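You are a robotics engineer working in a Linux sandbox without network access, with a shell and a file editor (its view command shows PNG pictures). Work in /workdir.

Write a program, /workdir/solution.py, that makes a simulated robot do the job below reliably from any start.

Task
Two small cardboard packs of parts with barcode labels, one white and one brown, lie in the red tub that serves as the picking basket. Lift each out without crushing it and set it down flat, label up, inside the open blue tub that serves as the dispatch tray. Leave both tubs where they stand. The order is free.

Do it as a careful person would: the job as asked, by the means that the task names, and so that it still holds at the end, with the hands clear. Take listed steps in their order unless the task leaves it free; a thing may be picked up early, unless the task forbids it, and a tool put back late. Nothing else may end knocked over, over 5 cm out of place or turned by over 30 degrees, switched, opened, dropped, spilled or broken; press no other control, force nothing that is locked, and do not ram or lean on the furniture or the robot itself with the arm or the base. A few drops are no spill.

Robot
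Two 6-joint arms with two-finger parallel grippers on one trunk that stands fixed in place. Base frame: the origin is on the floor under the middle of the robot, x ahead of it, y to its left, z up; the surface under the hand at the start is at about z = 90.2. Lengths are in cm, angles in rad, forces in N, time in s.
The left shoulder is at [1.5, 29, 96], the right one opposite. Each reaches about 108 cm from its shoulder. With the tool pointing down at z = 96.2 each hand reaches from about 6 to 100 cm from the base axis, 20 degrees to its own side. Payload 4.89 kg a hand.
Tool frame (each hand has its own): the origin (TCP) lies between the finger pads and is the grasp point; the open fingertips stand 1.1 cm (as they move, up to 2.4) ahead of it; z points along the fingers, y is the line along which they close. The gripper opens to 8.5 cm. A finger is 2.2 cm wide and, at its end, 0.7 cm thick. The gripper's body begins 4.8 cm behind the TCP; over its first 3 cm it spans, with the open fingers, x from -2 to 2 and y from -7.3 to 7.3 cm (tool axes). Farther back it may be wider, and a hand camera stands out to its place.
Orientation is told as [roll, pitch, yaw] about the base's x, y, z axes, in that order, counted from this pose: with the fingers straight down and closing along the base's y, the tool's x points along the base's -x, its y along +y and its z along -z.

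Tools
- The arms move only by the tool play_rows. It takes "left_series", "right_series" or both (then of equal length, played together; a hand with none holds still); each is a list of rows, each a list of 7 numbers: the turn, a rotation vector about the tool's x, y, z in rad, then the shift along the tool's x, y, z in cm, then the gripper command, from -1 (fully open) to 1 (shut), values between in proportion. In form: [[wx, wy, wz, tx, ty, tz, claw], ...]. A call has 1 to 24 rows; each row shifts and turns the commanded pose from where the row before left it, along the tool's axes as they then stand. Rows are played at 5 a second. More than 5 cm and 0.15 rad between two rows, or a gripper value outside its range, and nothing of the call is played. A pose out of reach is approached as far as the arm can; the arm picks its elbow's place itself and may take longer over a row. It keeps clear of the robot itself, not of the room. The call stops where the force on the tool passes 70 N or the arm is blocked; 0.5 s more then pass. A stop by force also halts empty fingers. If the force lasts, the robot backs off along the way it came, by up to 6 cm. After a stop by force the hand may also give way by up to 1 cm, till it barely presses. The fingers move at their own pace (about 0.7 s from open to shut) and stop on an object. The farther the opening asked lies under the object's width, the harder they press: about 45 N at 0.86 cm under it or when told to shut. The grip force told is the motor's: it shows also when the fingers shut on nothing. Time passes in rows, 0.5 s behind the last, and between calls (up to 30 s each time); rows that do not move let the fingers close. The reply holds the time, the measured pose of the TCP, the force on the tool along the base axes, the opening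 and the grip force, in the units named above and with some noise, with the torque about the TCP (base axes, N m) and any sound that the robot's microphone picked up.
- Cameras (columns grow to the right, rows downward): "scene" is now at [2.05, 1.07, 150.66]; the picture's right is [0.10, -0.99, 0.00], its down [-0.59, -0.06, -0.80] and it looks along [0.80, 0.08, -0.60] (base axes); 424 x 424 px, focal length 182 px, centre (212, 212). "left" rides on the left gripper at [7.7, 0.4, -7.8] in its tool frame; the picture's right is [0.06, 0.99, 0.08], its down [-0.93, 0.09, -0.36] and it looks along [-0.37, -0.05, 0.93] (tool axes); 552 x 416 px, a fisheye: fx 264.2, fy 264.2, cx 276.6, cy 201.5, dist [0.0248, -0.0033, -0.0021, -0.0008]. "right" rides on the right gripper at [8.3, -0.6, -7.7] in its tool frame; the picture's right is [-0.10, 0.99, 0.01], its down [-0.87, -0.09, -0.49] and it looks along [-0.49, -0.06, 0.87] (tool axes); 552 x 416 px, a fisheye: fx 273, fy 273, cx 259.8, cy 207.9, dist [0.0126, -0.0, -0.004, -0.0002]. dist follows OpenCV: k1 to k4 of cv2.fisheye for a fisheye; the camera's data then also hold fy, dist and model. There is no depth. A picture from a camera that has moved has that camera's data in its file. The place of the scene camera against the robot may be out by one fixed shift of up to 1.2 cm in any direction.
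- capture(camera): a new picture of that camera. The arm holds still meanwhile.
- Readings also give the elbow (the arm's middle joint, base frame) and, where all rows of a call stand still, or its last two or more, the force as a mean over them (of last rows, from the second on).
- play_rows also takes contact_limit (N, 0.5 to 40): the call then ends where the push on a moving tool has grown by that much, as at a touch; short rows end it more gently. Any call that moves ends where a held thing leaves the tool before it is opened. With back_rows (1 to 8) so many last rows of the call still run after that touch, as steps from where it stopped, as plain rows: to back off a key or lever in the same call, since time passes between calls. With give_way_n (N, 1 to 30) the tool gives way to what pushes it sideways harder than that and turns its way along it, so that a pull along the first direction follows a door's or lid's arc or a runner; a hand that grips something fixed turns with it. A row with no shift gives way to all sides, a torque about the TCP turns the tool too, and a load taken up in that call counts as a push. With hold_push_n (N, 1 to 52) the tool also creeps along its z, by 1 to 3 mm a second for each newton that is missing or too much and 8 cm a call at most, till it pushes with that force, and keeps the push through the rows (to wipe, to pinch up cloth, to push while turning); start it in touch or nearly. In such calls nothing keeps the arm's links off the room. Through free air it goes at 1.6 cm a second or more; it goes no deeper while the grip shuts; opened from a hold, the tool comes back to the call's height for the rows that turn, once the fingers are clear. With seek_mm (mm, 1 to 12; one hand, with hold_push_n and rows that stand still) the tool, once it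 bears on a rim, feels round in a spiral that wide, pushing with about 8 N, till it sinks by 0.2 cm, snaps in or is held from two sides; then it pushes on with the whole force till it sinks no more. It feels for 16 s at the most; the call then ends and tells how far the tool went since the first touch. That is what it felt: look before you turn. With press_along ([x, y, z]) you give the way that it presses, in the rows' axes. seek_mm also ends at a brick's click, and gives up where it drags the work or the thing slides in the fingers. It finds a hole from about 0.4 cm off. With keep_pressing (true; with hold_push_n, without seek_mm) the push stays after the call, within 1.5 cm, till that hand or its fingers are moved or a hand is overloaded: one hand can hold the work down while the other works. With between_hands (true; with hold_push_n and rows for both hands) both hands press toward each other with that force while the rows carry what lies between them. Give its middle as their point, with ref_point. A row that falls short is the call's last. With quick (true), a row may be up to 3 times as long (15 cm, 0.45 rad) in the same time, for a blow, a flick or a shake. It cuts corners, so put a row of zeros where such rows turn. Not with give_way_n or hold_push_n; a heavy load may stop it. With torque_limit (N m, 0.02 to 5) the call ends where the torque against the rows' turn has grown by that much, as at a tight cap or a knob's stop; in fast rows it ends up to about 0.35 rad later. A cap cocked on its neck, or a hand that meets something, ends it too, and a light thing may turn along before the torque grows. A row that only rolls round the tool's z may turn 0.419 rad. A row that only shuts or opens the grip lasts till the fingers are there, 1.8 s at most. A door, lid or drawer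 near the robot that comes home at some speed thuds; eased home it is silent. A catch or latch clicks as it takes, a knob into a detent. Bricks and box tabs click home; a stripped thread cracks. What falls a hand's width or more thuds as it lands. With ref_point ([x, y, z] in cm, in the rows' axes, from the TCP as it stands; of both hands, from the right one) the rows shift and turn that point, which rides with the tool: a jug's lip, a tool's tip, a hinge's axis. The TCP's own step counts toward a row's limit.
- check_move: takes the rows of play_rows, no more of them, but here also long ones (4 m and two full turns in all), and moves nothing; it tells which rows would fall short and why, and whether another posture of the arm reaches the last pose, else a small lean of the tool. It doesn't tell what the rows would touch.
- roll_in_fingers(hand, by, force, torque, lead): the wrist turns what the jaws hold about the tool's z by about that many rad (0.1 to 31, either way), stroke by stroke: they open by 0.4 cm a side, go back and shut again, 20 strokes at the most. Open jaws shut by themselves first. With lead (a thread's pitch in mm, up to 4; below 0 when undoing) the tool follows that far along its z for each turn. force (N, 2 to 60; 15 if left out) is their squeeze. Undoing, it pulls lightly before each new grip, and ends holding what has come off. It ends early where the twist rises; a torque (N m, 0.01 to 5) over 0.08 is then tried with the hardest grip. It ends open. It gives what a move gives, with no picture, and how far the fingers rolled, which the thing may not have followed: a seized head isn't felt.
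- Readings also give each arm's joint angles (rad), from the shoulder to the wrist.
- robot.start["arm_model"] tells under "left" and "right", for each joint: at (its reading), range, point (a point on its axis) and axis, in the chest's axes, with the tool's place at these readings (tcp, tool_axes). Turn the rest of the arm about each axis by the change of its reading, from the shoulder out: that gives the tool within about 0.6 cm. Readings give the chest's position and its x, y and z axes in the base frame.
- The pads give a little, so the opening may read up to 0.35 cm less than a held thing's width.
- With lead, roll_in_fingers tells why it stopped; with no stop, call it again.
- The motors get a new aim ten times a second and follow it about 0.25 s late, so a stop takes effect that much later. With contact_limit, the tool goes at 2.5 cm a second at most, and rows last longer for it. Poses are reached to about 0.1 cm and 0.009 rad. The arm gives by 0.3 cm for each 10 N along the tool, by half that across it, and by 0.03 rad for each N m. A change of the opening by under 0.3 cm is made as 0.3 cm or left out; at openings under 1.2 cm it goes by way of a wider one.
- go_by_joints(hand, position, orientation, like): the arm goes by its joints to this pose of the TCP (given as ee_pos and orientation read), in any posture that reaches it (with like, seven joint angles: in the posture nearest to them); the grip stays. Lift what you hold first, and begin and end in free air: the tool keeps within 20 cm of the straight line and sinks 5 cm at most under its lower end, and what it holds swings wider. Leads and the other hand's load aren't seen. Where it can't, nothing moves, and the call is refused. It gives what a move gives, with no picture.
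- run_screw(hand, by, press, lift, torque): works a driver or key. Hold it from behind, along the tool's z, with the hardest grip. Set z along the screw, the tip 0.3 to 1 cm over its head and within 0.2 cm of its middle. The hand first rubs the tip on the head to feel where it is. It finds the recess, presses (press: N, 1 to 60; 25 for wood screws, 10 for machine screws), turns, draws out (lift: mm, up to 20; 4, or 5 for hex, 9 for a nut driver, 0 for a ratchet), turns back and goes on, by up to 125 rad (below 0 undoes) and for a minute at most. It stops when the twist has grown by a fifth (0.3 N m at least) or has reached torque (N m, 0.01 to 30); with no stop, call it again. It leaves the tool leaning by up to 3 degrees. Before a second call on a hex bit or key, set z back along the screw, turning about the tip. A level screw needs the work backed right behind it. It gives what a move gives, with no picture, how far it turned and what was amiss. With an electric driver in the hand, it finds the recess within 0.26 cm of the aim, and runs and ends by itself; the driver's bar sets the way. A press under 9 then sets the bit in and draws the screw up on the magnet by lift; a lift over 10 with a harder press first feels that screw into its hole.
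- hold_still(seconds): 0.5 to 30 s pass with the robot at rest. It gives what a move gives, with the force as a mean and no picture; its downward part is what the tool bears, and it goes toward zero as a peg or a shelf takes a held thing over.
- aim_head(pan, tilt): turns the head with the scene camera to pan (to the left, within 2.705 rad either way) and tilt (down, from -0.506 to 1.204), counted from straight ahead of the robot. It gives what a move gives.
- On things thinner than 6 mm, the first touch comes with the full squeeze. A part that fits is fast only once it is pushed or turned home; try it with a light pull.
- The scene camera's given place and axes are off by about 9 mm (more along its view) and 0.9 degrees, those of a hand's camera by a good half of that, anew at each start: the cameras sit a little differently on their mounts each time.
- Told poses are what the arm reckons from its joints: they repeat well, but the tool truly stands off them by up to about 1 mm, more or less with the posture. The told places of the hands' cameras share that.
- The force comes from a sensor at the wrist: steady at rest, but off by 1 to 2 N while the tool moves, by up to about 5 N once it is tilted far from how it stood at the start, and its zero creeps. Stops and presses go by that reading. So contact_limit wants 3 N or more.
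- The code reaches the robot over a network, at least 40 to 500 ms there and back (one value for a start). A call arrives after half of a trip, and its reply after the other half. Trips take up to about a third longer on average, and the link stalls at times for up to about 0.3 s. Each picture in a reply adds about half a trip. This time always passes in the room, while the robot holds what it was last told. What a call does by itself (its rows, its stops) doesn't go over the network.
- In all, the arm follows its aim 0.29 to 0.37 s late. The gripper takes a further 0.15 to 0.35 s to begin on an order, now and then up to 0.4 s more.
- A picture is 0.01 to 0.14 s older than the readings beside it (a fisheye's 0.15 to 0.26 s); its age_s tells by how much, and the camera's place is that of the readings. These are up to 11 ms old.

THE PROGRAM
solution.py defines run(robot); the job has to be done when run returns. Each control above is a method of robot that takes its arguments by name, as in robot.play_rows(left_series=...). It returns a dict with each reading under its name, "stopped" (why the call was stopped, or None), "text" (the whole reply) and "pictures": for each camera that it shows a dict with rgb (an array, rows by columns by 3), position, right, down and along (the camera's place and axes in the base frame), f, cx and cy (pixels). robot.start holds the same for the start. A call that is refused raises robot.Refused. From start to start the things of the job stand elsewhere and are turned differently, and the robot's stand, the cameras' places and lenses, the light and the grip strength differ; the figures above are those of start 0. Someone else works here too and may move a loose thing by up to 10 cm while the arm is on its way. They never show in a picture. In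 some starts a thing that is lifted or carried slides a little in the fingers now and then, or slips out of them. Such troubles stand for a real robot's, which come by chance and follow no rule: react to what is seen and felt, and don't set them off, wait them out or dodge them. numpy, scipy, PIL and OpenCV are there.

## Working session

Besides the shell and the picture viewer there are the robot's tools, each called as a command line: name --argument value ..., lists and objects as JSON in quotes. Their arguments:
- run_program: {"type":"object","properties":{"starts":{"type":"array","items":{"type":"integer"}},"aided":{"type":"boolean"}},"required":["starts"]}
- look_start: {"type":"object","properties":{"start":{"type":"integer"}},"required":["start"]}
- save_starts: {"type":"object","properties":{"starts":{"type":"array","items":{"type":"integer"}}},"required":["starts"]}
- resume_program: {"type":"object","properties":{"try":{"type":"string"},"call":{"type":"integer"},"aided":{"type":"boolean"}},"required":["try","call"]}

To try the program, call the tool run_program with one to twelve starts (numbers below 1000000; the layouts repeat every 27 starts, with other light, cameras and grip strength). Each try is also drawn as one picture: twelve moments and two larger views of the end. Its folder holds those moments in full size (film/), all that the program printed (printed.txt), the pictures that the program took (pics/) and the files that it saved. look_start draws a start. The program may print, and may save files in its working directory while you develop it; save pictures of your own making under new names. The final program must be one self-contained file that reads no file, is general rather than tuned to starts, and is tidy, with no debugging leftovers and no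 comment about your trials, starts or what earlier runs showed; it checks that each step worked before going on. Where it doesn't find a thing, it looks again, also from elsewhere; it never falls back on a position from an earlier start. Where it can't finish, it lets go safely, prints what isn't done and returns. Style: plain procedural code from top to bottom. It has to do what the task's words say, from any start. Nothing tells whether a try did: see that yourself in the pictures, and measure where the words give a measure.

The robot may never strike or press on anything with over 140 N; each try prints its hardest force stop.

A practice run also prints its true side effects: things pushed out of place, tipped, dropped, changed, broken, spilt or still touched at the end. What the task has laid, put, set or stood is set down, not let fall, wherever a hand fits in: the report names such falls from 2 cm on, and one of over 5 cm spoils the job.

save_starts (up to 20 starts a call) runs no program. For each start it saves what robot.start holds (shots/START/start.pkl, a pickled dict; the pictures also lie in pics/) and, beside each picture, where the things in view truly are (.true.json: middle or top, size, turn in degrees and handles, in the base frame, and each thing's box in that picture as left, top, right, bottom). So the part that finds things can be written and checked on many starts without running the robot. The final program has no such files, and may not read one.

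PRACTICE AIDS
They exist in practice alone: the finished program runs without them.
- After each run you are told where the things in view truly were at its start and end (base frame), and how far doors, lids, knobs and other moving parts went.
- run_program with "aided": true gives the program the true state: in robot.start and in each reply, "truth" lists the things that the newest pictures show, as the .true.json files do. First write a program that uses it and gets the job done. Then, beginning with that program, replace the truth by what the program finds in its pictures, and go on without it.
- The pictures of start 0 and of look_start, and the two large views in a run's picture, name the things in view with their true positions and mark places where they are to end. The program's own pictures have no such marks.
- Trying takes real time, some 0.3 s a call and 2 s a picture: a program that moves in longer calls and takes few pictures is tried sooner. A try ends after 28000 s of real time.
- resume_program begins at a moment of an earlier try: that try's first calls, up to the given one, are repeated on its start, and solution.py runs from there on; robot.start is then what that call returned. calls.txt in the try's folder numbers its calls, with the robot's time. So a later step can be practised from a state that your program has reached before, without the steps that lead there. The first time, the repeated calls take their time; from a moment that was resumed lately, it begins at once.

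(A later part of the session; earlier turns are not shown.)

```bash
cd /workdir && cat dev/main.py; cat dev/trace.py
```

```text
def rest(job):
    job["reading"] = job["robot"].hold_still(seconds=0.5)


def look(job, camera):
    """A picture taken at rest, with the camera's place corrected as far as it is known."""
    rest(job)
    picture = dict(job["robot"].capture(camera=camera)["pictures"][camera])
    if camera in job["shift"]:
        picture["position"] = picture["position"] + tool_pose(job, camera)[1] @ job["shift"][camera]
    return picture


def go(job, hand, goal, step=4.0):
    """Travel through free air; any stop is trouble."""
    stopped = travel(job, hand, goal, step)
    if stopped:
        raise Trouble(f"the {hand} hand was stopped on its way: {stopped}")


def use(job, hand):
    """Give this hand the room over the table: the other one waits at its own side."""
    if job["busy"] != hand:
        other, side = ("right", -1) if hand == "left" else ("left", 1)
        go(job, other, (np.array([35.0, 56.0 * side, job["table"] + 36]), turn(UP, 0.3 * side) @ TOOL_DOWN))
    job["busy"] = hand


def nearest_hand(job, places):
    return min(HANDS, key=lambda hand: max(np.hypot(*(p[:2] - job["arms"][hand]["base"][:2])) for p in places))


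def floor_under(job, point):
    return job["table"] + (TUB_BASE if tub_holding(job, point) else 0.0)


def see_pack(job, picture, name, place, half):
    """Note where the pack lies if this picture shows it within half of this place, and return it."""
    pack = measure_pack(picture, name, np.array([place[0], place[1], job["table"]]), half)
    if pack:
        sight = pack["centre"] - picture["position"]
        raised = pack["centre"][2] - floor_under(job, pack["centre"]) - pack["size"][2] / 2
        pack["flat"] = raised < 1.5
        if pack["flat"]:
            pack["centre"] = pack["centre"] - sight * raised / sight[2]
        job["packs"][name] = pack
    return pack


def look_down(job, hand, place, yaw, height):
    """A picture from over this place, or from short of it, with the line of this yaw running across it."""
    use(job, hand)
    away = place[:2] - job["arms"][hand]["base"][:2]
    heading, short = np.arctan2(away[1], away[0]), max(0.0, place[0] - FREE_AHEAD)
    R = turn(UP, heading + (yaw - heading) % np.pi - np.pi / 2) @ TOOL_DOWN
    R = turn([0, -1, 0], short / height) @ R
    go(job, hand, (np.array([place[0] - short, place[1], job["table"] + height]) + R[:, 0], R))
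    return look(job, hand)


def look_into(job, hand, name, guess):
    """Measure a tub from above, and the packs in it. Returns whether the tub was found there."""
    for height, skew in ((31.0, 0.0), (36.0, 0.5), (36.0, -0.5)):
        picture = look_down(job, hand, guess, guess[3] + skew, height)
        tub = measure_tub(picture, name, np.array([guess[0], guess[1], job["table"], guess[3]]))
        if tub is not None:
            job["tubs"][name] = tub
            for colour in PACK_SIZE:
                see_pack(job, picture, colour, tub, 19.0)
            return True
    job["tubs"].pop(name, None)
    return False


def find_tubs(job):
    """Find both tubs from high up, then measure each from close by."""
    for x, left, right, pan in ((42.0, 38.0, -22.0, 0.2), (52.0, 58.0, -2.0, 0.5), (52.0, 15.0, -42.0, -0.3)):
        for hand, y in sorted((("left", left), ("right", right)), key=lambda goal: goal[0] != job["busy"]):
            go(job, hand, (np.array([x, y, job["table"] + 40]), TOOL_DOWN))
        job["busy"] = None
        job["robot"].aim_head(pan=pan, tilt=0.8)
        pictures = [look(job, camera) for camera in ("scene", *HANDS)]
        guesses = {name: search_tub(pictures, name, job["table"]) for name in TUBS if name not in job["tubs"]}
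        hand = nearest_hand(job, [*job["tubs"].values(), *(places[0] for places in guesses.values())])
        for name, places in guesses.items():
            for guess in places:
                if look_into(job, hand, name, guess):
                    break
        if len(job["tubs"]) == 2:
            return
    raise Trouble("the tubs were not both found")


def look_round(job):
    """Measure the tubs and packs afresh; a pack that does not show is sought from other sides and between the tubs."""
    job["packs"].clear()
    for name in TUBS:
        if not look_into(job, job["busy"], name, job["tubs"][name]):
            raise Trouble(f"the {name} tub is not where it was")
    blue, red = (job["tubs"][name] for name in TUBS)
    for share, skew in ((0.0, 0.9), (1.0, 0.9), (0.4, 0.0), (0.7, 0.0), (0.0, -0.9), (1.0, -0.9)):
        missing = [name for name in PACK_SIZE if name not in job["packs"]]
        if missing:
            place = red + share * (blue - red)
            picture = look_down(job, job["busy"], place, place[3] + skew, 27.0)
            for name in missing:
                see_pack(job, picture, name, place, 26.0)


def calibrate(job, hand, pack):
    """Find the true place of the hand's camera, and the table's height, from three views round a pack."""
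    arm, rows, values = job["arms"][hand], [], []
    top = pack["centre"] + UP * pack["size"][2] / 2
    ahead = arm_posture(arm, top, -UP)[0]
    use(job, hand)
    for twist, lean in ((-1.5, 0.0), (1.5, 0.0), (2.9, 0.45)):
        R = axes_in_reach(arm, top + 17 * UP, turn(np.cross(ahead, UP), lean) @ -UP, twist)
        go(job, hand, (top - 17.5 * R[:, 2], R))
        picture = look(job, hand)
        seen = measure_pack(picture, pack["name"], top - UP * pack["size"][2], 9.0)
        if seen is None:
            raise Trouble(f"the {pack['name']} pack was not seen from all sides")
        sight = unit(seen["centre"] - picture["position"])
        weight = (np.eye(3) - 0.8 * np.outer(sight, sight)) / 0.08
        rows.append(weight @ np.hstack([np.eye(3), -tool_pose(job, hand)[1]]))
        values.append(weight @ seen["centre"])
    rows, values = np.vstack([*rows, np.eye(6)[3:] / 0.5]), np.concatenate([*values, np.zeros(3)])
    solution = np.linalg.lstsq(rows, values, rcond=None)[0]
    if np.linalg.norm(rows @ solution - values) > 6.5:
        raise Trouble(f"the views of the {pack['name']} pack do not agree")
    if not job["shift"]:
        job["table"] += solution[2] - pack["size"][2] / 2 - floor_under(job, solution[:3])
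    job["shift"][hand] = solution[3:]


def pending(job):
    """The names of the packs that have not been set down flat in the blue tub."""
    done = [name for name, pack in job["packs"].items()
            if name in job["placed"] and pack["flat"] and tub_holding(job, pack["centre"]) == "blue"]
    return [name for name in PACK_SIZE if name not in done]


def others_of(job, name):
    return [pack for pack in job["packs"].values() if pack["name"] != name]


def plan_move(job, names):
    """The next move: of the pack and the end of the blue tub that leave the cheapest whole job."""
    moves = {}
    for name in names:
        pack, others = job["packs"][name], others_of(job, name)
        grasps = grasp_options(job, pack, others)
        for end in (1, -1):
            moves[name, end] = best_move(job, pack, grasps, list(tray_spots(job, pack["size"], end)), others)

    def whole_cost(key):
        later = [moves[name, -key[1]] for name in names if name != key[0]]
        return 1.1 * moves[key]["cost"] + sum(min(other["cost"], 15) if other else 15 for other in later)

    key = min((key for key in moves if moves[key]), key=whole_cost, default=None)
    return key and dict(moves[key], name=key[0])


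def still_there(job, hand, name, margin):
    """Look whether the pack lies as planned; one that does not is watched till it rests."""
    before = job["packs"][name]
    for attempt in range(6):
        pack = see_pack(job, look(job, hand), name, before["centre"], 15.0)
        if pack is None:
            raise Trouble(f"the {name} pack is not where it was")
        along, aside, _ = np.abs((pack["centre"] - before["centre"]) @ before["axes"])
        if along < 2 * margin and aside < margin and abs(pack["axes"][:, 0] @ before["axes"][:, 1]) < 0.06:
            return attempt == 0
        before = pack
    raise Trouble(f"the {name} pack does not come to rest")


def rise(job, hand, step=2.0):
    """Straight up to the carrying height, gently at first. Returns why the arm stopped early, or None."""
    p, R = tool_pose(job, hand)
    way = max(0.0, job["table"] + CARRY - p[2])
    return move(job, hand, (p + min(way, 1.5) * UP, R), 0.5) or move(job, hand, (p + way * UP, R), step)


def hover(job, hand, name, pose):
    """Bring the open fingers to just over the pack. Returns the pose set right by sight, or None if the pack moved."""
    p, R = pose
    use(job, hand)
    for above, margin in ((job["table"] + CARRY - p[2], 0.7), (5.5, 0.45)):
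        before = job["packs"][name]["centre"]
        go(job, hand, (p + above * UP, R), 3.0)
        if not still_there(job, hand, name, margin):
            return None
        p = p + job["packs"][name]["centre"] - before
    move(job, hand, (p + 5.3 * UP, R), 0.3)
    return p, R


def nudge(job, plan):
    """Draw a pack away from the wall with one finger."""
    hand = plan["hand"]
    pose = hover(job, hand, plan["name"], plan["pose"])
    if pose is None:
        return
    move(job, hand, pose, 0.25, contact_limit=3)
    p = tool_pose(job, hand)[0]
    if p[2] - pose[0][2] > plan["depth"] - 0.4:
        move(job, hand, (p + 0.6 * plan["push"], pose[1]), 0.15, hold_push_n=4, press_along=(-pose[1][2]).tolist())
    else:
        move(job, hand, (p + 0.2 * UP, pose[1]))
        move(job, hand, (p + 0.2 * UP + plan["push"], pose[1]), 0.3, contact_limit=8)
    rise(job, hand)
    job["stale"] = True


def grip(job, hand, name, width):
    """Shut in small steps till the pads just bear on the card; a little more firmly on a pack that has slipped."""
    wanted = GRIP_FORCE + 0.5 * min(job["slips"][name], 2)
    for room in (0.97, 0.62):
        if set_opening(job, hand, width + room) > 3.0:
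            raise Trouble(f"the {name} pack lies askew between the fingers")
    for squeeze in SQUEEZES:
        set_opening(job, hand, width - squeeze + FINGER_STEP)
        if set_opening(job, hand, width - squeeze) >= wanted:
            return


def holding(job, hand):
    return job["reading"][hand + "_gripper_force"] > 0.7


def sag(job, hand, name, held):
    """How far the held pack has slid down in the fingers, as the hand's camera shows it."""
    picture = look(job, hand)
    p, R = tool_pose(job, hand)
    meant = dict(job["packs"][name], centre=p + R @ held[0], axes=R @ held[1])
    fits = [fit_pack(picture, dict(meant, centre=meant["centre"] - slid * UP), 0.05) for slid in range(4)]
    pack, support = max(fits, key=lambda fit: fit[1])
    if support > 0.55 and label_match(picture, pack) > 0.2:
        return meant["centre"][2] - pack["centre"][2]
    if holding(job, hand):
        return MOST_SAG
    job["slips"][name] += 1
    raise Trouble(f"the {name} pack has slipped out of the fingers")


def lower(job, hand, pose):
    """Lower the held pack to this pose of the tool, or till it bears on something. Returns the way that is left."""
    p, R = pose
    move(job, hand, (p + 4.0 * UP, R), 0.5, contact_limit=4)
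    for _ in range(2):
        if tool_pose(job, hand)[0][2] > p[2] + 0.5:
            move(job, hand, (p - 0.4 * UP, R), 0.25, contact_limit=3)
    return tool_pose(job, hand)[0][2] - p[2]


def transfer(job, plan):
    """Take a pack, carry it to its spot and set it down."""
    name, grasp = plan["name"], plan["grasp"]
    hand = grasp["hand"]
    pose = hover(job, hand, name, grasp["pose"])
    if pose is None:
        return
    if move(job, hand, pose, 0.5, contact_limit=4):
        raise Trouble(f"the fingers met something on the way to the {name} pack")
    if not still_there(job, hand, name, 0.45):
        return
    job["placed"].discard(name)
    grip(job, hand, name, grasp["width"])
    p, R = job["taken_at"] = tool_pose(job, hand)
    held = R.T @ (job["packs"][name]["centre"] - p) * [1, 0, 1], grasp["held"][1]
    stopped = rise(job, hand)
    sag(job, hand, name, held)
    if stopped:
        raise Trouble(f"the {name} pack was not lifted: {stopped}")
    q, S = tool_pose_for(held, *plan["spot"])
    go(job, hand, (np.array([q[0], q[1], job["table"] + CARRY]), S), 3.0)
    if lower(job, hand, (q, S)) - sag(job, hand, name, held) > 1.2:
        raise Trouble(f"the {name} pack did not reach the floor")
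    set_opening(job, hand, OPEN)
    job["taken_at"] = None
    job["placed"].add(name)
    rise(job, hand)
    if not see_pack(job, look(job, hand), name, plan["spot"][0], 10.0):
        raise Trouble(f"the {name} pack does not show where it was set down")


def next_step(job):
    """Do what comes next. Returns True once both packs are seen to lie as asked."""
    if len(job["tubs"]) < 2:
        find_tubs(job)
    if job["stale"] or len(job["packs"]) < 2:
        look_round(job)
        job["stale"] = False
    if not pending(job):
        job["packs"].clear()
        look_into(job, job["busy"], "blue", job["tubs"]["blue"])
        return not pending(job)
    lying = [job["packs"][name] for name in pending(job) if name in job["packs"]]
    if not lying:
        raise Trouble("no pack that is still to be moved is in sight")
    plan = plan_move(job, [pack["name"] for pack in lying])
    tight = [pack for pack in lying if not plan or all(grasp["cost"] > 6 for grasp in grasp_options(job, pack, []))]
    push = next(filter(None, (plan_nudge(job, pack, others_of(job, pack["name"])) for pack in tight)), None)
    if not plan and not push:
        raise Trouble("the fingers do not fit round a pack")
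    hand = (push or plan["grasp"])["hand"]
    if hand not in job["shift"]:
        calibrate(job, hand, max(lying, key=lambda pack: pack_room(job, pack, [])))
        job["stale"] = True
    elif push:
        nudge(job, push)
    else:
        transfer(job, plan)
    return False


def let_go(job):
    """Free the working hand; a pack that it still holds is first put back where it was taken."""
    hand, pose = job["busy"], job["taken_at"]
    if hand is None:
        return
    rest(job)
    if pose and holding(job, hand):
        travel(job, hand, (np.array([pose[0][0], pose[0][1], job["table"] + CARRY]), pose[1]), 3.0)
        lower(job, hand, pose)
    job["taken_at"] = None
    set_opening(job, hand, OPEN)
    rise(job, hand)


def run(robot):
    start = robot.start
    job = {"robot": robot, "reading": start, "table": TABLE, "tubs": {}, "packs": {}, "placed": set(), "stale": False,
           "arms": {}, "cameras": {}, "shift": {}, "opening": dict.fromkeys(HANDS, OPEN), "busy": None,
           "taken_at": None, "slips": dict.fromkeys(PACK_SIZE, 0)}
    for hand in HANDS:
        p, R = tool_pose(job, hand)
        job["arms"][hand] = arm_dimensions(start["arm_model"][hand], np.array(start["chest position"]))
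        job["cameras"][hand] = R.T @ (start["pictures"][hand]["position"] - p)
    troubles = 0
    for _ in range(30):
        try:
            if next_step(job):
                break
        except (Trouble, robot.Refused) as trouble:
            print("Trouble:", trouble)
            let_go(job)
            job["stale"] = True
            troubles += 1
            if troubles == 6:
                break
    for name in pending(job):
        print(f"Not done: the {name} pack has not been set down label up in the blue tub.")


# ---- development only: logging ----
import pickle, sys, time
LOG, DETAIL = [], []
_NAMES = {"cup hooks box": "white", "o-rings box": "brown"}
_JOB = {}
def _fmt(x):
    if isinstance(x, np.ndarray): return str(np.round(x, 2).tolist())
    if isinstance(x, dict):
        if "rgb" in x: return "pic"
        if "robot" in x: return ""
        if "centre" in x: return f"{x['name']}@{_fmt(x['centre'])} yaw {np.degrees(np.arctan2(x['axes'][1,0], x['axes'][0,0])):.1f} up {_fmt(x['axes'][2])}"
        if "grasp" in x: return f"plan {x.get('name')} c={x['cost']:.1f} {_fmt(x['grasp'])} spot {_fmt(x['spot'][0])}"
        if "pose" in x: return f"{x['hand']} c={x['cost']:.1f} p={_fmt(x['pose'][0])} z={_fmt(x['pose'][1][:,2])}"
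        return "{..}"
    if isinstance(x, tuple): return "(" + ",".join(_fmt(v[:, 2] if getattr(v, 'shape', 0) == (3, 3) else v) for v in x) + ")"
    if isinstance(x, list): return "[" + ",".join(_fmt(v) for v in x) + "]"
    if isinstance(x, float): return f"{x:.2f}"
    return str(x)[:110]
def _trace(name, extra=None):
    f = globals()[name]
    def g(*a, **k):
        if a and isinstance(a[0], dict) and "robot" in a[0]: _JOB["job"] = a[0]
        try:
            r = f(*a, **k)
        except Trouble as e:
            DETAIL.append(f"   {name} raised {e}"); raise
        j = _JOB["job"]
        DETAIL.append(f"{j['reading']['t']:6.1f} {name}({' '.join(_fmt(v) for v in a)}) -> {_fmt(r)} {extra(j, a, r) if extra else ''}")
        return r
    globals()[name] = g
def _hand(j, a, r):
    rd, h = j["reading"], a[1]
    return f"| {rd[h+'_ee_pos']} F={rd[h+'_contact_force']} w={rd[h+'_gripper_width']} g={rd[h+'_gripper_force']}"
def _look(j, a, r):
    tr = j["reading"].get("truth") or _JOB.get("truth") or []
    tr = _JOB.get("truth") or []
    LOG.append({"tag": sys._getframe(2).f_code.co_name, "cam": a[1], "pic": {k: v for k, v in r.items() if k != "smooth"}, "truth": tr, "table": j["table"],
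                "tubs": dict(j["tubs"]), "reading": {k: v for k, v in j["reading"].items() if k not in ("truth", "pictures", "text")}})
    return f"#{len(LOG)-1} " + " ".join(f"{_NAMES.get(t['name'], 'tub')}{t['centre']}/{t['yaw']}/{t['tilt']}" for t in tr if t["name"] in _NAMES or t["name"] == "storage tub")
for _n in ("see_pack", "plan_move", "plan_nudge", "sag", "still_there", "hover", "transfer", "nudge", "lower", "let_go"): _trace(_n)
_trace("look", _look); _trace("move", _hand); _trace("set_opening", _hand); _trace("travel", _hand)
_trace("look_into", lambda j, a, r: _fmt(j["tubs"].get(a[2])))
_trace("calibrate", lambda j, a, r: f"table {j['table']:.2f} shift {_fmt(j['shift'][a[1]])}")
_trace("measure_pack")
_run = run
class _Proxy:
    def __init__(s, r): s._r = r
    def __getattr__(s, n): return getattr(s._r, n)
    def capture(s, **k):
        r = s._r.capture(**k); _JOB["truth"] = r.get("truth"); return r
def run(robot):
    try:
        _run(_Proxy(robot))
    finally:
        for k in range(0, min(len(LOG), 80), 40):
            pickle.dump(LOG[k:k + 40], open("log.pkl" if k == 0 else f"log{k}.pkl", "wb"))
        open("detail.txt", "w").write("\n".join(DETAIL))
```

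```bash
cd /workdir && cat dev/var1.py; cat dev/ev.py; cat dev/lib.py; cat dev/show.py; cat dev/summ.py; cat dev/exp_shove.py; ls runs; grep -n "border_tint" -A18 dev/vision_v1.py | head -70
```

```text
def label_outline(size):
    s = np.linspace(-0.37, 0.37, 6)
    lines = [(s, 0.41), (s, -0.41), (0.41, s), (-0.41, s)]
    return np.vstack([chain(np.column_stack(np.broadcast_arrays(u, v, 0.5)) * size) for u, v in lines])
def fit_pack(picture, pack, tilt_slack=0.003, windows=(0.6, 0.4, 0.2, 0.1)):
    f = (lambda eye: label_outline(pack["size"])) if pack["name"] == "brown" else (lambda eye: box_outline(pack["size"], eye))
    centre, axes, support = fit_outline(picture, f, pack["centre"], pack["axes"], [1, 1, 1, tilt_slack, tilt_slack, 0.1], windows)
    return dict(pack, centre=centre, axes=axes, info=(support,)), support
from lib import *
import glob,os,lib
from multiprocessing import Pool
from scipy.optimize import least_squares
def tp(e):
    r=e['reading']; h=e['cam']
    return np.array(r[h+'_ee_pos']),Rotation.from_euler('xyz',r[h+'_orientation']).as_matrix()@TOOL_DOWN
def one(f):
    L=load(f); k=f.split('/')[-1]; rows=[]; off={}
    if k=='013_start11': L=L[:10]
    z=[x['foot_top_z'][0] for e2 in L for x in e2['truth'] if x['name']=='storage tub'][0]
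    rng=np.random.default_rng(1)
    for i,e in enumerate(L[:34]):
        if e['cam']=='scene': continue
        p,R=tp(e); pic=e['pic']; off.setdefault(e['cam'],R.T@(pic['position']-p)); pic['position']=p+R@off[e['cam']]
        if e['tag'] in ('held_pack','sag','lift','over','find_tubs','<listcomp>','up'): continue
        P=true_packs(e['truth']); Pb=true_packs(L[i-1]['truth'])
        if p[2]-z>38 or e['reading'][e['cam']+'_gripper_width']<7: continue
        for n in ('white','brown'):
            t=P.get(n)
            if t and n in Pb and e['tag'] in('pre','still_there') and np.linalg.norm(t['centre']-Pb[n]['centre'])>0.5: continue
            near=t is not None and t['tilt']<3 and np.linalg.norm(t['centre'][:2]-(p+R[:,2]*(p[2]-z-3))[:2])<(5 if p[2]-z<22.5 else 13) or t is not None and np.linalg.norm(t['centre'][:2]-p[:2])<4
            t0=time.time(); pk=lib.measure_pack(pic,n,np.array([p[0],p[1],z+0.3+rng.uniform(-.7,.7)]),21); dt=time.time()-t0
            if pk is None:
                if near: print('MISS',k,i,e['tag'],n,round(p[2]-z),flush=True)
                continue
            d=pk['centre']-t['centre'] if t else np.ones(3)*99
            if np.linalg.norm(d[:2])>2.2: print('FALSE',k,i,e['tag'],n,d,'near' if near else '',flush=True)
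            elif near: rows.append(dict(k=k,i=i,n=n,h=p[2]-z,d=d,R=R,cam=e['cam'],s=t['centre']-pic['position'],ax=t['axes'],ang=dang(np.arctan2(pk['axes'][1,0],pk['axes'][0,0])-np.arctan2(t['axes'][1,0],t['axes'][0,0])),dt=dt,info=pk.get('info')))
    for cam in off:
        r=[x for x in rows if x['cam']==cam]
        if not r: continue
        def res(v,x): return x['d']+x['R']@v[:3]+np.cross(x['R']@v[3:],x['s'])
        def F(v): return np.concatenate([(np.eye(3)-0.7*np.outer(unit(x['s']),unit(x['s'])))@res(v,x)/0.08 for x in r]+[v[:3]/0.4,v[3:]/0.007])
        v=least_squares(F,np.zeros(6),loss='soft_l1',x_scale=[1,1,1,.02,.02,.02]).x
        for x in r:
            e=res(v,x); u=unit(x['s']); x['depth']=e@u; x['lat']=np.linalg.norm(e-u*(e@u)); x['v']=v; x['raw']=x['d']@u/np.linalg.norm(x['s'])
    return rows
if __name__=='__main__':
    if sys.argv[1].endswith('.py'): exec(open(sys.argv.pop(1)).read(),lib.__dict__)
    fs=[os.path.dirname(f) for a in sys.argv[1:] for f in sorted(glob.glob(f'/workdir/runs/{a}*/log.pkl'))]
    with Pool(2) as P: rows=sum(P.map(one,fs,1),[])
    pickle.dump(rows,open('/tmp/rows.pkl','wb'))
    for n in ('white','brown'):
        for lo,hi in ((0,6),(6,15),(15,25),(25,40)):
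            r=[x for x in rows if x['n']==n and lo<x['h']<=hi]
            if r: print(n,lo,hi,len(r),'depth',np.percentile([x['depth'] for x in r],[0,5,50,95,100]),'lat',np.percentile([x['lat'] for x in r],[50,95,100]),'ang',np.percentile([abs(x['ang']) for x in r],[50,95,100]),'raw%',round(100*np.mean([x['raw'] for x in r]),2),'t',np.mean([x['dt'] for x in r]).round(2), *([np.percentile([x['info'] for x in r],[0,5,50],axis=0).T.ravel()] if r[0]['info'] else []))
    print(' '.join(f"{x['k']}:{x['i']}({x['n'][0]},{x['depth']:.1f},{x['lat']:.2f})" for x in sorted(rows,key=lambda x:-abs(x['depth'])-3*x['lat'])[:12]))
import sys; sys.path.insert(0,'/workdir/dev')
exec(open('/workdir/dev/motion.py').read()); exec(open('/workdir/dev/vision.py').read())
from geo import logs
import time, pickle, json
from PIL import Image
NAMES = {"cup hooks box": "white", "o-rings box": "brown"}
def true_tubs(truth):
    out={}
    packs=[t for t in truth if t['name'] in NAMES]
    blue=[t for t in truth if t['name']=='tub blue']
    for t in truth:
        if t['name']=='storage tub':
            a=np.radians(t['yaw']); c=np.array(t['centre'])-0.5*np.array([np.cos(a),np.sin(a),0]); c[2]=t['foot_top_z'][0]
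            n=('blue' if np.linalg.norm(np.array(blue[0]['top'][:2])-c[:2])<5 else 'red') if blue else ('red' if any(np.linalg.norm(np.array(p['centre'][:2])-c[:2])<13 for p in packs) else 'blue')
            out[n]=np.array([*c,a])
    return out
def true_packs(truth):
    return {NAMES[t['name']]:dict(name=NAMES[t['name']],size=PACK_SIZE[NAMES[t['name']]],centre=np.array(t['centre']),axes=turn(UP,np.radians(t['yaw'])),tilt=t['tilt']) for t in truth if t['name'] in NAMES}
def dang(a,m=np.pi): return np.degrees((a+m/2)%m-m/2)
np.set_printoptions(precision=2,suppress=True,linewidth=200)

def draw(pic,pieces,centre,axes,im=None,col=(0,255,0),sc=1):
    if im is None: im=cv2.resize(pic['rgb'],None,fx=sc,fy=sc,interpolation=cv2.INTER_CUBIC)
    for q in project(pic,centre+pieces@axes.T):
        if q.min()>-500: cv2.line(im,*[tuple((((v+0.5)*sc-0.5)*16).astype(int)) for v in q],col,1,cv2.LINE_AA,4)
    return im
def sheet(ims,cols,out='/workdir/pics/m.png'):
    h=max(i.shape[0] for i in ims); w=max(i.shape[1] for i in ims); rows=(len(ims)+cols-1)//cols
    M=np.zeros((rows*h,cols*w,3),np.uint8)
    for i,im in enumerate(ims): M[i//cols*h:i//cols*h+im.shape[0],i%cols*w:i%cols*w+im.shape[1]]=im
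    Image.fromarray(M).save(out)
def load(d):
    import glob
    if not d.startswith('/'): d='/workdir/runs/'+d
    return sum([pickle.load(open(f,'rb')) for f in sorted(glob.glob(d+'/log*.pkl'))],[])
cv2.setNumThreads(1)
from lib import *
ims=[]
for a in sys.argv[1:]:
    k,i=a.split(':'); L=load(k); e=L[int(i)]; pic=e['pic']; p=np.array(e['reading'][e['cam']+'_ee_pos']) if e['cam']!='scene' else np.array([50,0,0])
    im=pic['rgb'].copy()
    for n,col in (('white',(0,255,0)),('brown',(255,255,0))):
        pk=measure_pack(pic,n,np.array([p[0],p[1],e.get('table') or [x['foot_top_z'][0] for x in e['truth'] if x['name']=='storage tub'][0]]),19)
        if pk:
            draw(pic,box_outline(pk['size'],(pic['position']-pk['centre'])@pk['axes']),pk['centre'],pk['axes'],im,col)
            print(a,n,pk['centre'],fit_pack(pic,pk,windows=(0.1,))[1],label_match(pic,pk),0)
    cv2.putText(im,a,(5,15),0,0.5,(255,255,255)); ims.append(im)
sheet(ims,3)
import sys,re,glob,pickle
from lib import *
for d in sorted(glob.glob(f'/workdir/runs/{sys.argv[1]}_*'),key=lambda s:int(s.split('start')[-1])):
    try: T=open(d+'/detail.txt').read()
    except Exception: print(d,'no detail'); continue
    L=load(d)
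    tz=[t['foot_top_z'][0] for e in L for t in e['truth'] if t['name']=='storage tub']
    cal=re.findall(r'calibrate\( (\w).*table ([\d.]+) shift (.*)',T)
    s=d.split('/')[-1]+' '+' '.join(f'{h} dz={float(z)-(tz[0] if tz else 0):.2f} {sh}' for h,z,sh in cal)
    grips=[]
    for m in re.finditer(r'set_opening\( \w+ ([\d.]+)\) -> ([\d.]+)',T):
        w=float(m[1])
        if 6.2<w<6.5 and float(m[2])>0.5 or w<6.0: grips.append(f'{m[1]}:{m[2][:3]}')
    s+=' grips '+' '.join(grips)+f" moved={T.count('still_there')and len(re.findall(r'still_there.*-> False',T))} nudges={T.count(' nudge(')} looks={len(L)}"
    print(s)
    for l in open(d+'/printed.txt').read().splitlines(): print('     ',l[:200])

_look_round = look_round
def look_round(job):
    _look_round(job)
    tub = job["tubs"]["red"]
    print("offsets", {n: in_tub_frame(tub, p["centre"])[:2].round(1).tolist() for n, p in job["packs"].items() if tub_holding(job, p["centre"]) == "red"}, "tub", tub[:2].round(1).tolist())
    if _JOB.get("shoved") or not job["shift"]: return
    _JOB["shoved"] = 1
    rng = np.random.default_rng(); hand = job["busy"]
    for name, pack in list(job["packs"].items()):
        side = rng.choice([-1, 1]); w = pack["size"][1]
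        gap = rng.choice(GAPS)
        way = side * turn(UP, tub[3])[:, 1]
        y = way * rng.choice([1, -1])
        R = np.column_stack([np.cross(y, -UP), y, -UP])
        if R[:, 0] @ (tub[:3] - pack["centre"]) < 0: R = R @ turn(UP, np.pi)
        if abs(twist_of(job["arms"][hand], pack["centre"], R)) > TWIST: continue
        R0 = turn(np.cross(UP, way), 0.2) @ R
        p = pack["centre"] - way * (w / 2 + 1.0); p[2] = job["table"] + 4.0
        go(job, hand, (p + 19 * UP, R0)); set_opening(job, hand, 0.0)
        move(job, hand, (p, R0), 2.0)
        now = side * in_tub_frame(tub, pack["centre"])[1]
        goal = 8.7 - w / 2 - gap
        move(job, hand, (p + way * (goal - now + 0.25), R), 0.4)
        move(job, hand, (tool_pose(job, hand)[0] - way * 0.5, R), 0.4)
        rise(job, hand); set_opening(job, hand, OPEN)
        print("shoved", name, "gap", gap)
    look_round(job)
GAPS = [0.0, 0.4, 0.8, 1.2]
_nudge = nudge
def nudge(job, plan):
    _nudge(job, plan)
    print("nudged", plan["name"], round(plan["cost"], 1), plan["pose"][1][:, 2].round(2), "depth", round(plan["depth"], 2), "drag" if " 0.15) " in "".join(DETAIL[-6:]) else "scoop")
002_start4
003_start0
003_start1
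003_start2
003_start3
003_start5
003_start6
003_start8
003_start9
004_start0
004_start1
004_start6
005_start1
005_start10
005_start3
005_start6
005_start7
006_start1
006_start11
006_start12
006_start3
006_start4
006_start7
007_start10
007_start11
007_start12
007_start13
007_start27
007_start28
007_start29
007_start30
007_start31
007_start32
007_start5
007_start7
008_start1
008_start12
008_start31
008_start32
009_start0
010_start13
011_start0
011_start1
011_start11
011_start12
011_start29
011_start3
011_start31
011_start5
011_start8
011_start9
012_start1
012_start3
012_start32
013_start11
013_start13
013_start4
013_start9
251:def border_tint(picture, pack):
252-    """How much browner than the label the card round it is."""
253-    x, tint = np.linspace(-0.38, 0.38, 12), []
254-    for y in (0.455, 0.375):
255-        rows = np.array([np.column_stack(np.broadcast_arrays(x, side * y, 0.5)) for side in (-1, 1)])
256-        tone = tones(colours_at(picture, project(picture, pack["centre"] + (rows * pack["size"]) @ pack["axes"].T)))
257-        tint.append(np.median(np.nan_to_num(tone[..., 1] - tone[..., 2])))
258-    return tint[0] - tint[1]
259-
260-
261-def fit_pack(picture, pack, height_slack, tilt_slack=0.003, windows=(0.6, 0.4, 0.2, 0.1)):
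262-    """The pack's pose from its outline in one picture, and how well the outline shows there."""
263-    centre, axes, support = fit_outline(picture, lambda eye: box_outline(pack["size"], eye), pack["centre"], pack["axes"],
264-                                        [1, 1, height_slack, tilt_slack, tilt_slack, 0.1], windows)
265-    return dict(pack, centre=centre, axes=axes), support
```

```bash
cd /workdir/dev && OMP_NUM_THREADS=1 python3 show.py 013_start9:3 013_start9:5 013_start9:7 012_start1:4 012_start1:10 012_start1:12
```

```text
013_start9:5 white [64.12 43.37 90.92] 0.8157615753242282 0.7203222529205469 0
013_start9:5 brown [52.19 37.73 90.63] 0.8545592159015569 0.6107841620828135 0
013_start9:7 white [62.55 43.28 93.36] 0.9327077816407263 0.7947550485344191 0
013_start9:7 brown [51.92 38.38 91.03] 0.9040695232216179 0.7332818547905837 0
012_start1:4 white [61.17 52.9  92.59] 0.977038152005829 0.7277811929966433 0
012_start1:4 brown [65.75 41.82 92.03] 0.9865579906017289 0.7333573353143128 0
012_start1:10 white [60.39 53.13 93.  ] 0.9292804189406549 0.8126648991925552 0
012_start1:10 brown [64.65 41.98 93.2 ] 0.9914242647848275 0.7844248394979525 0
012_start1:12 white [60.23 53.05 92.75] 0.9264801658604628 0.6864715240380687 0
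```

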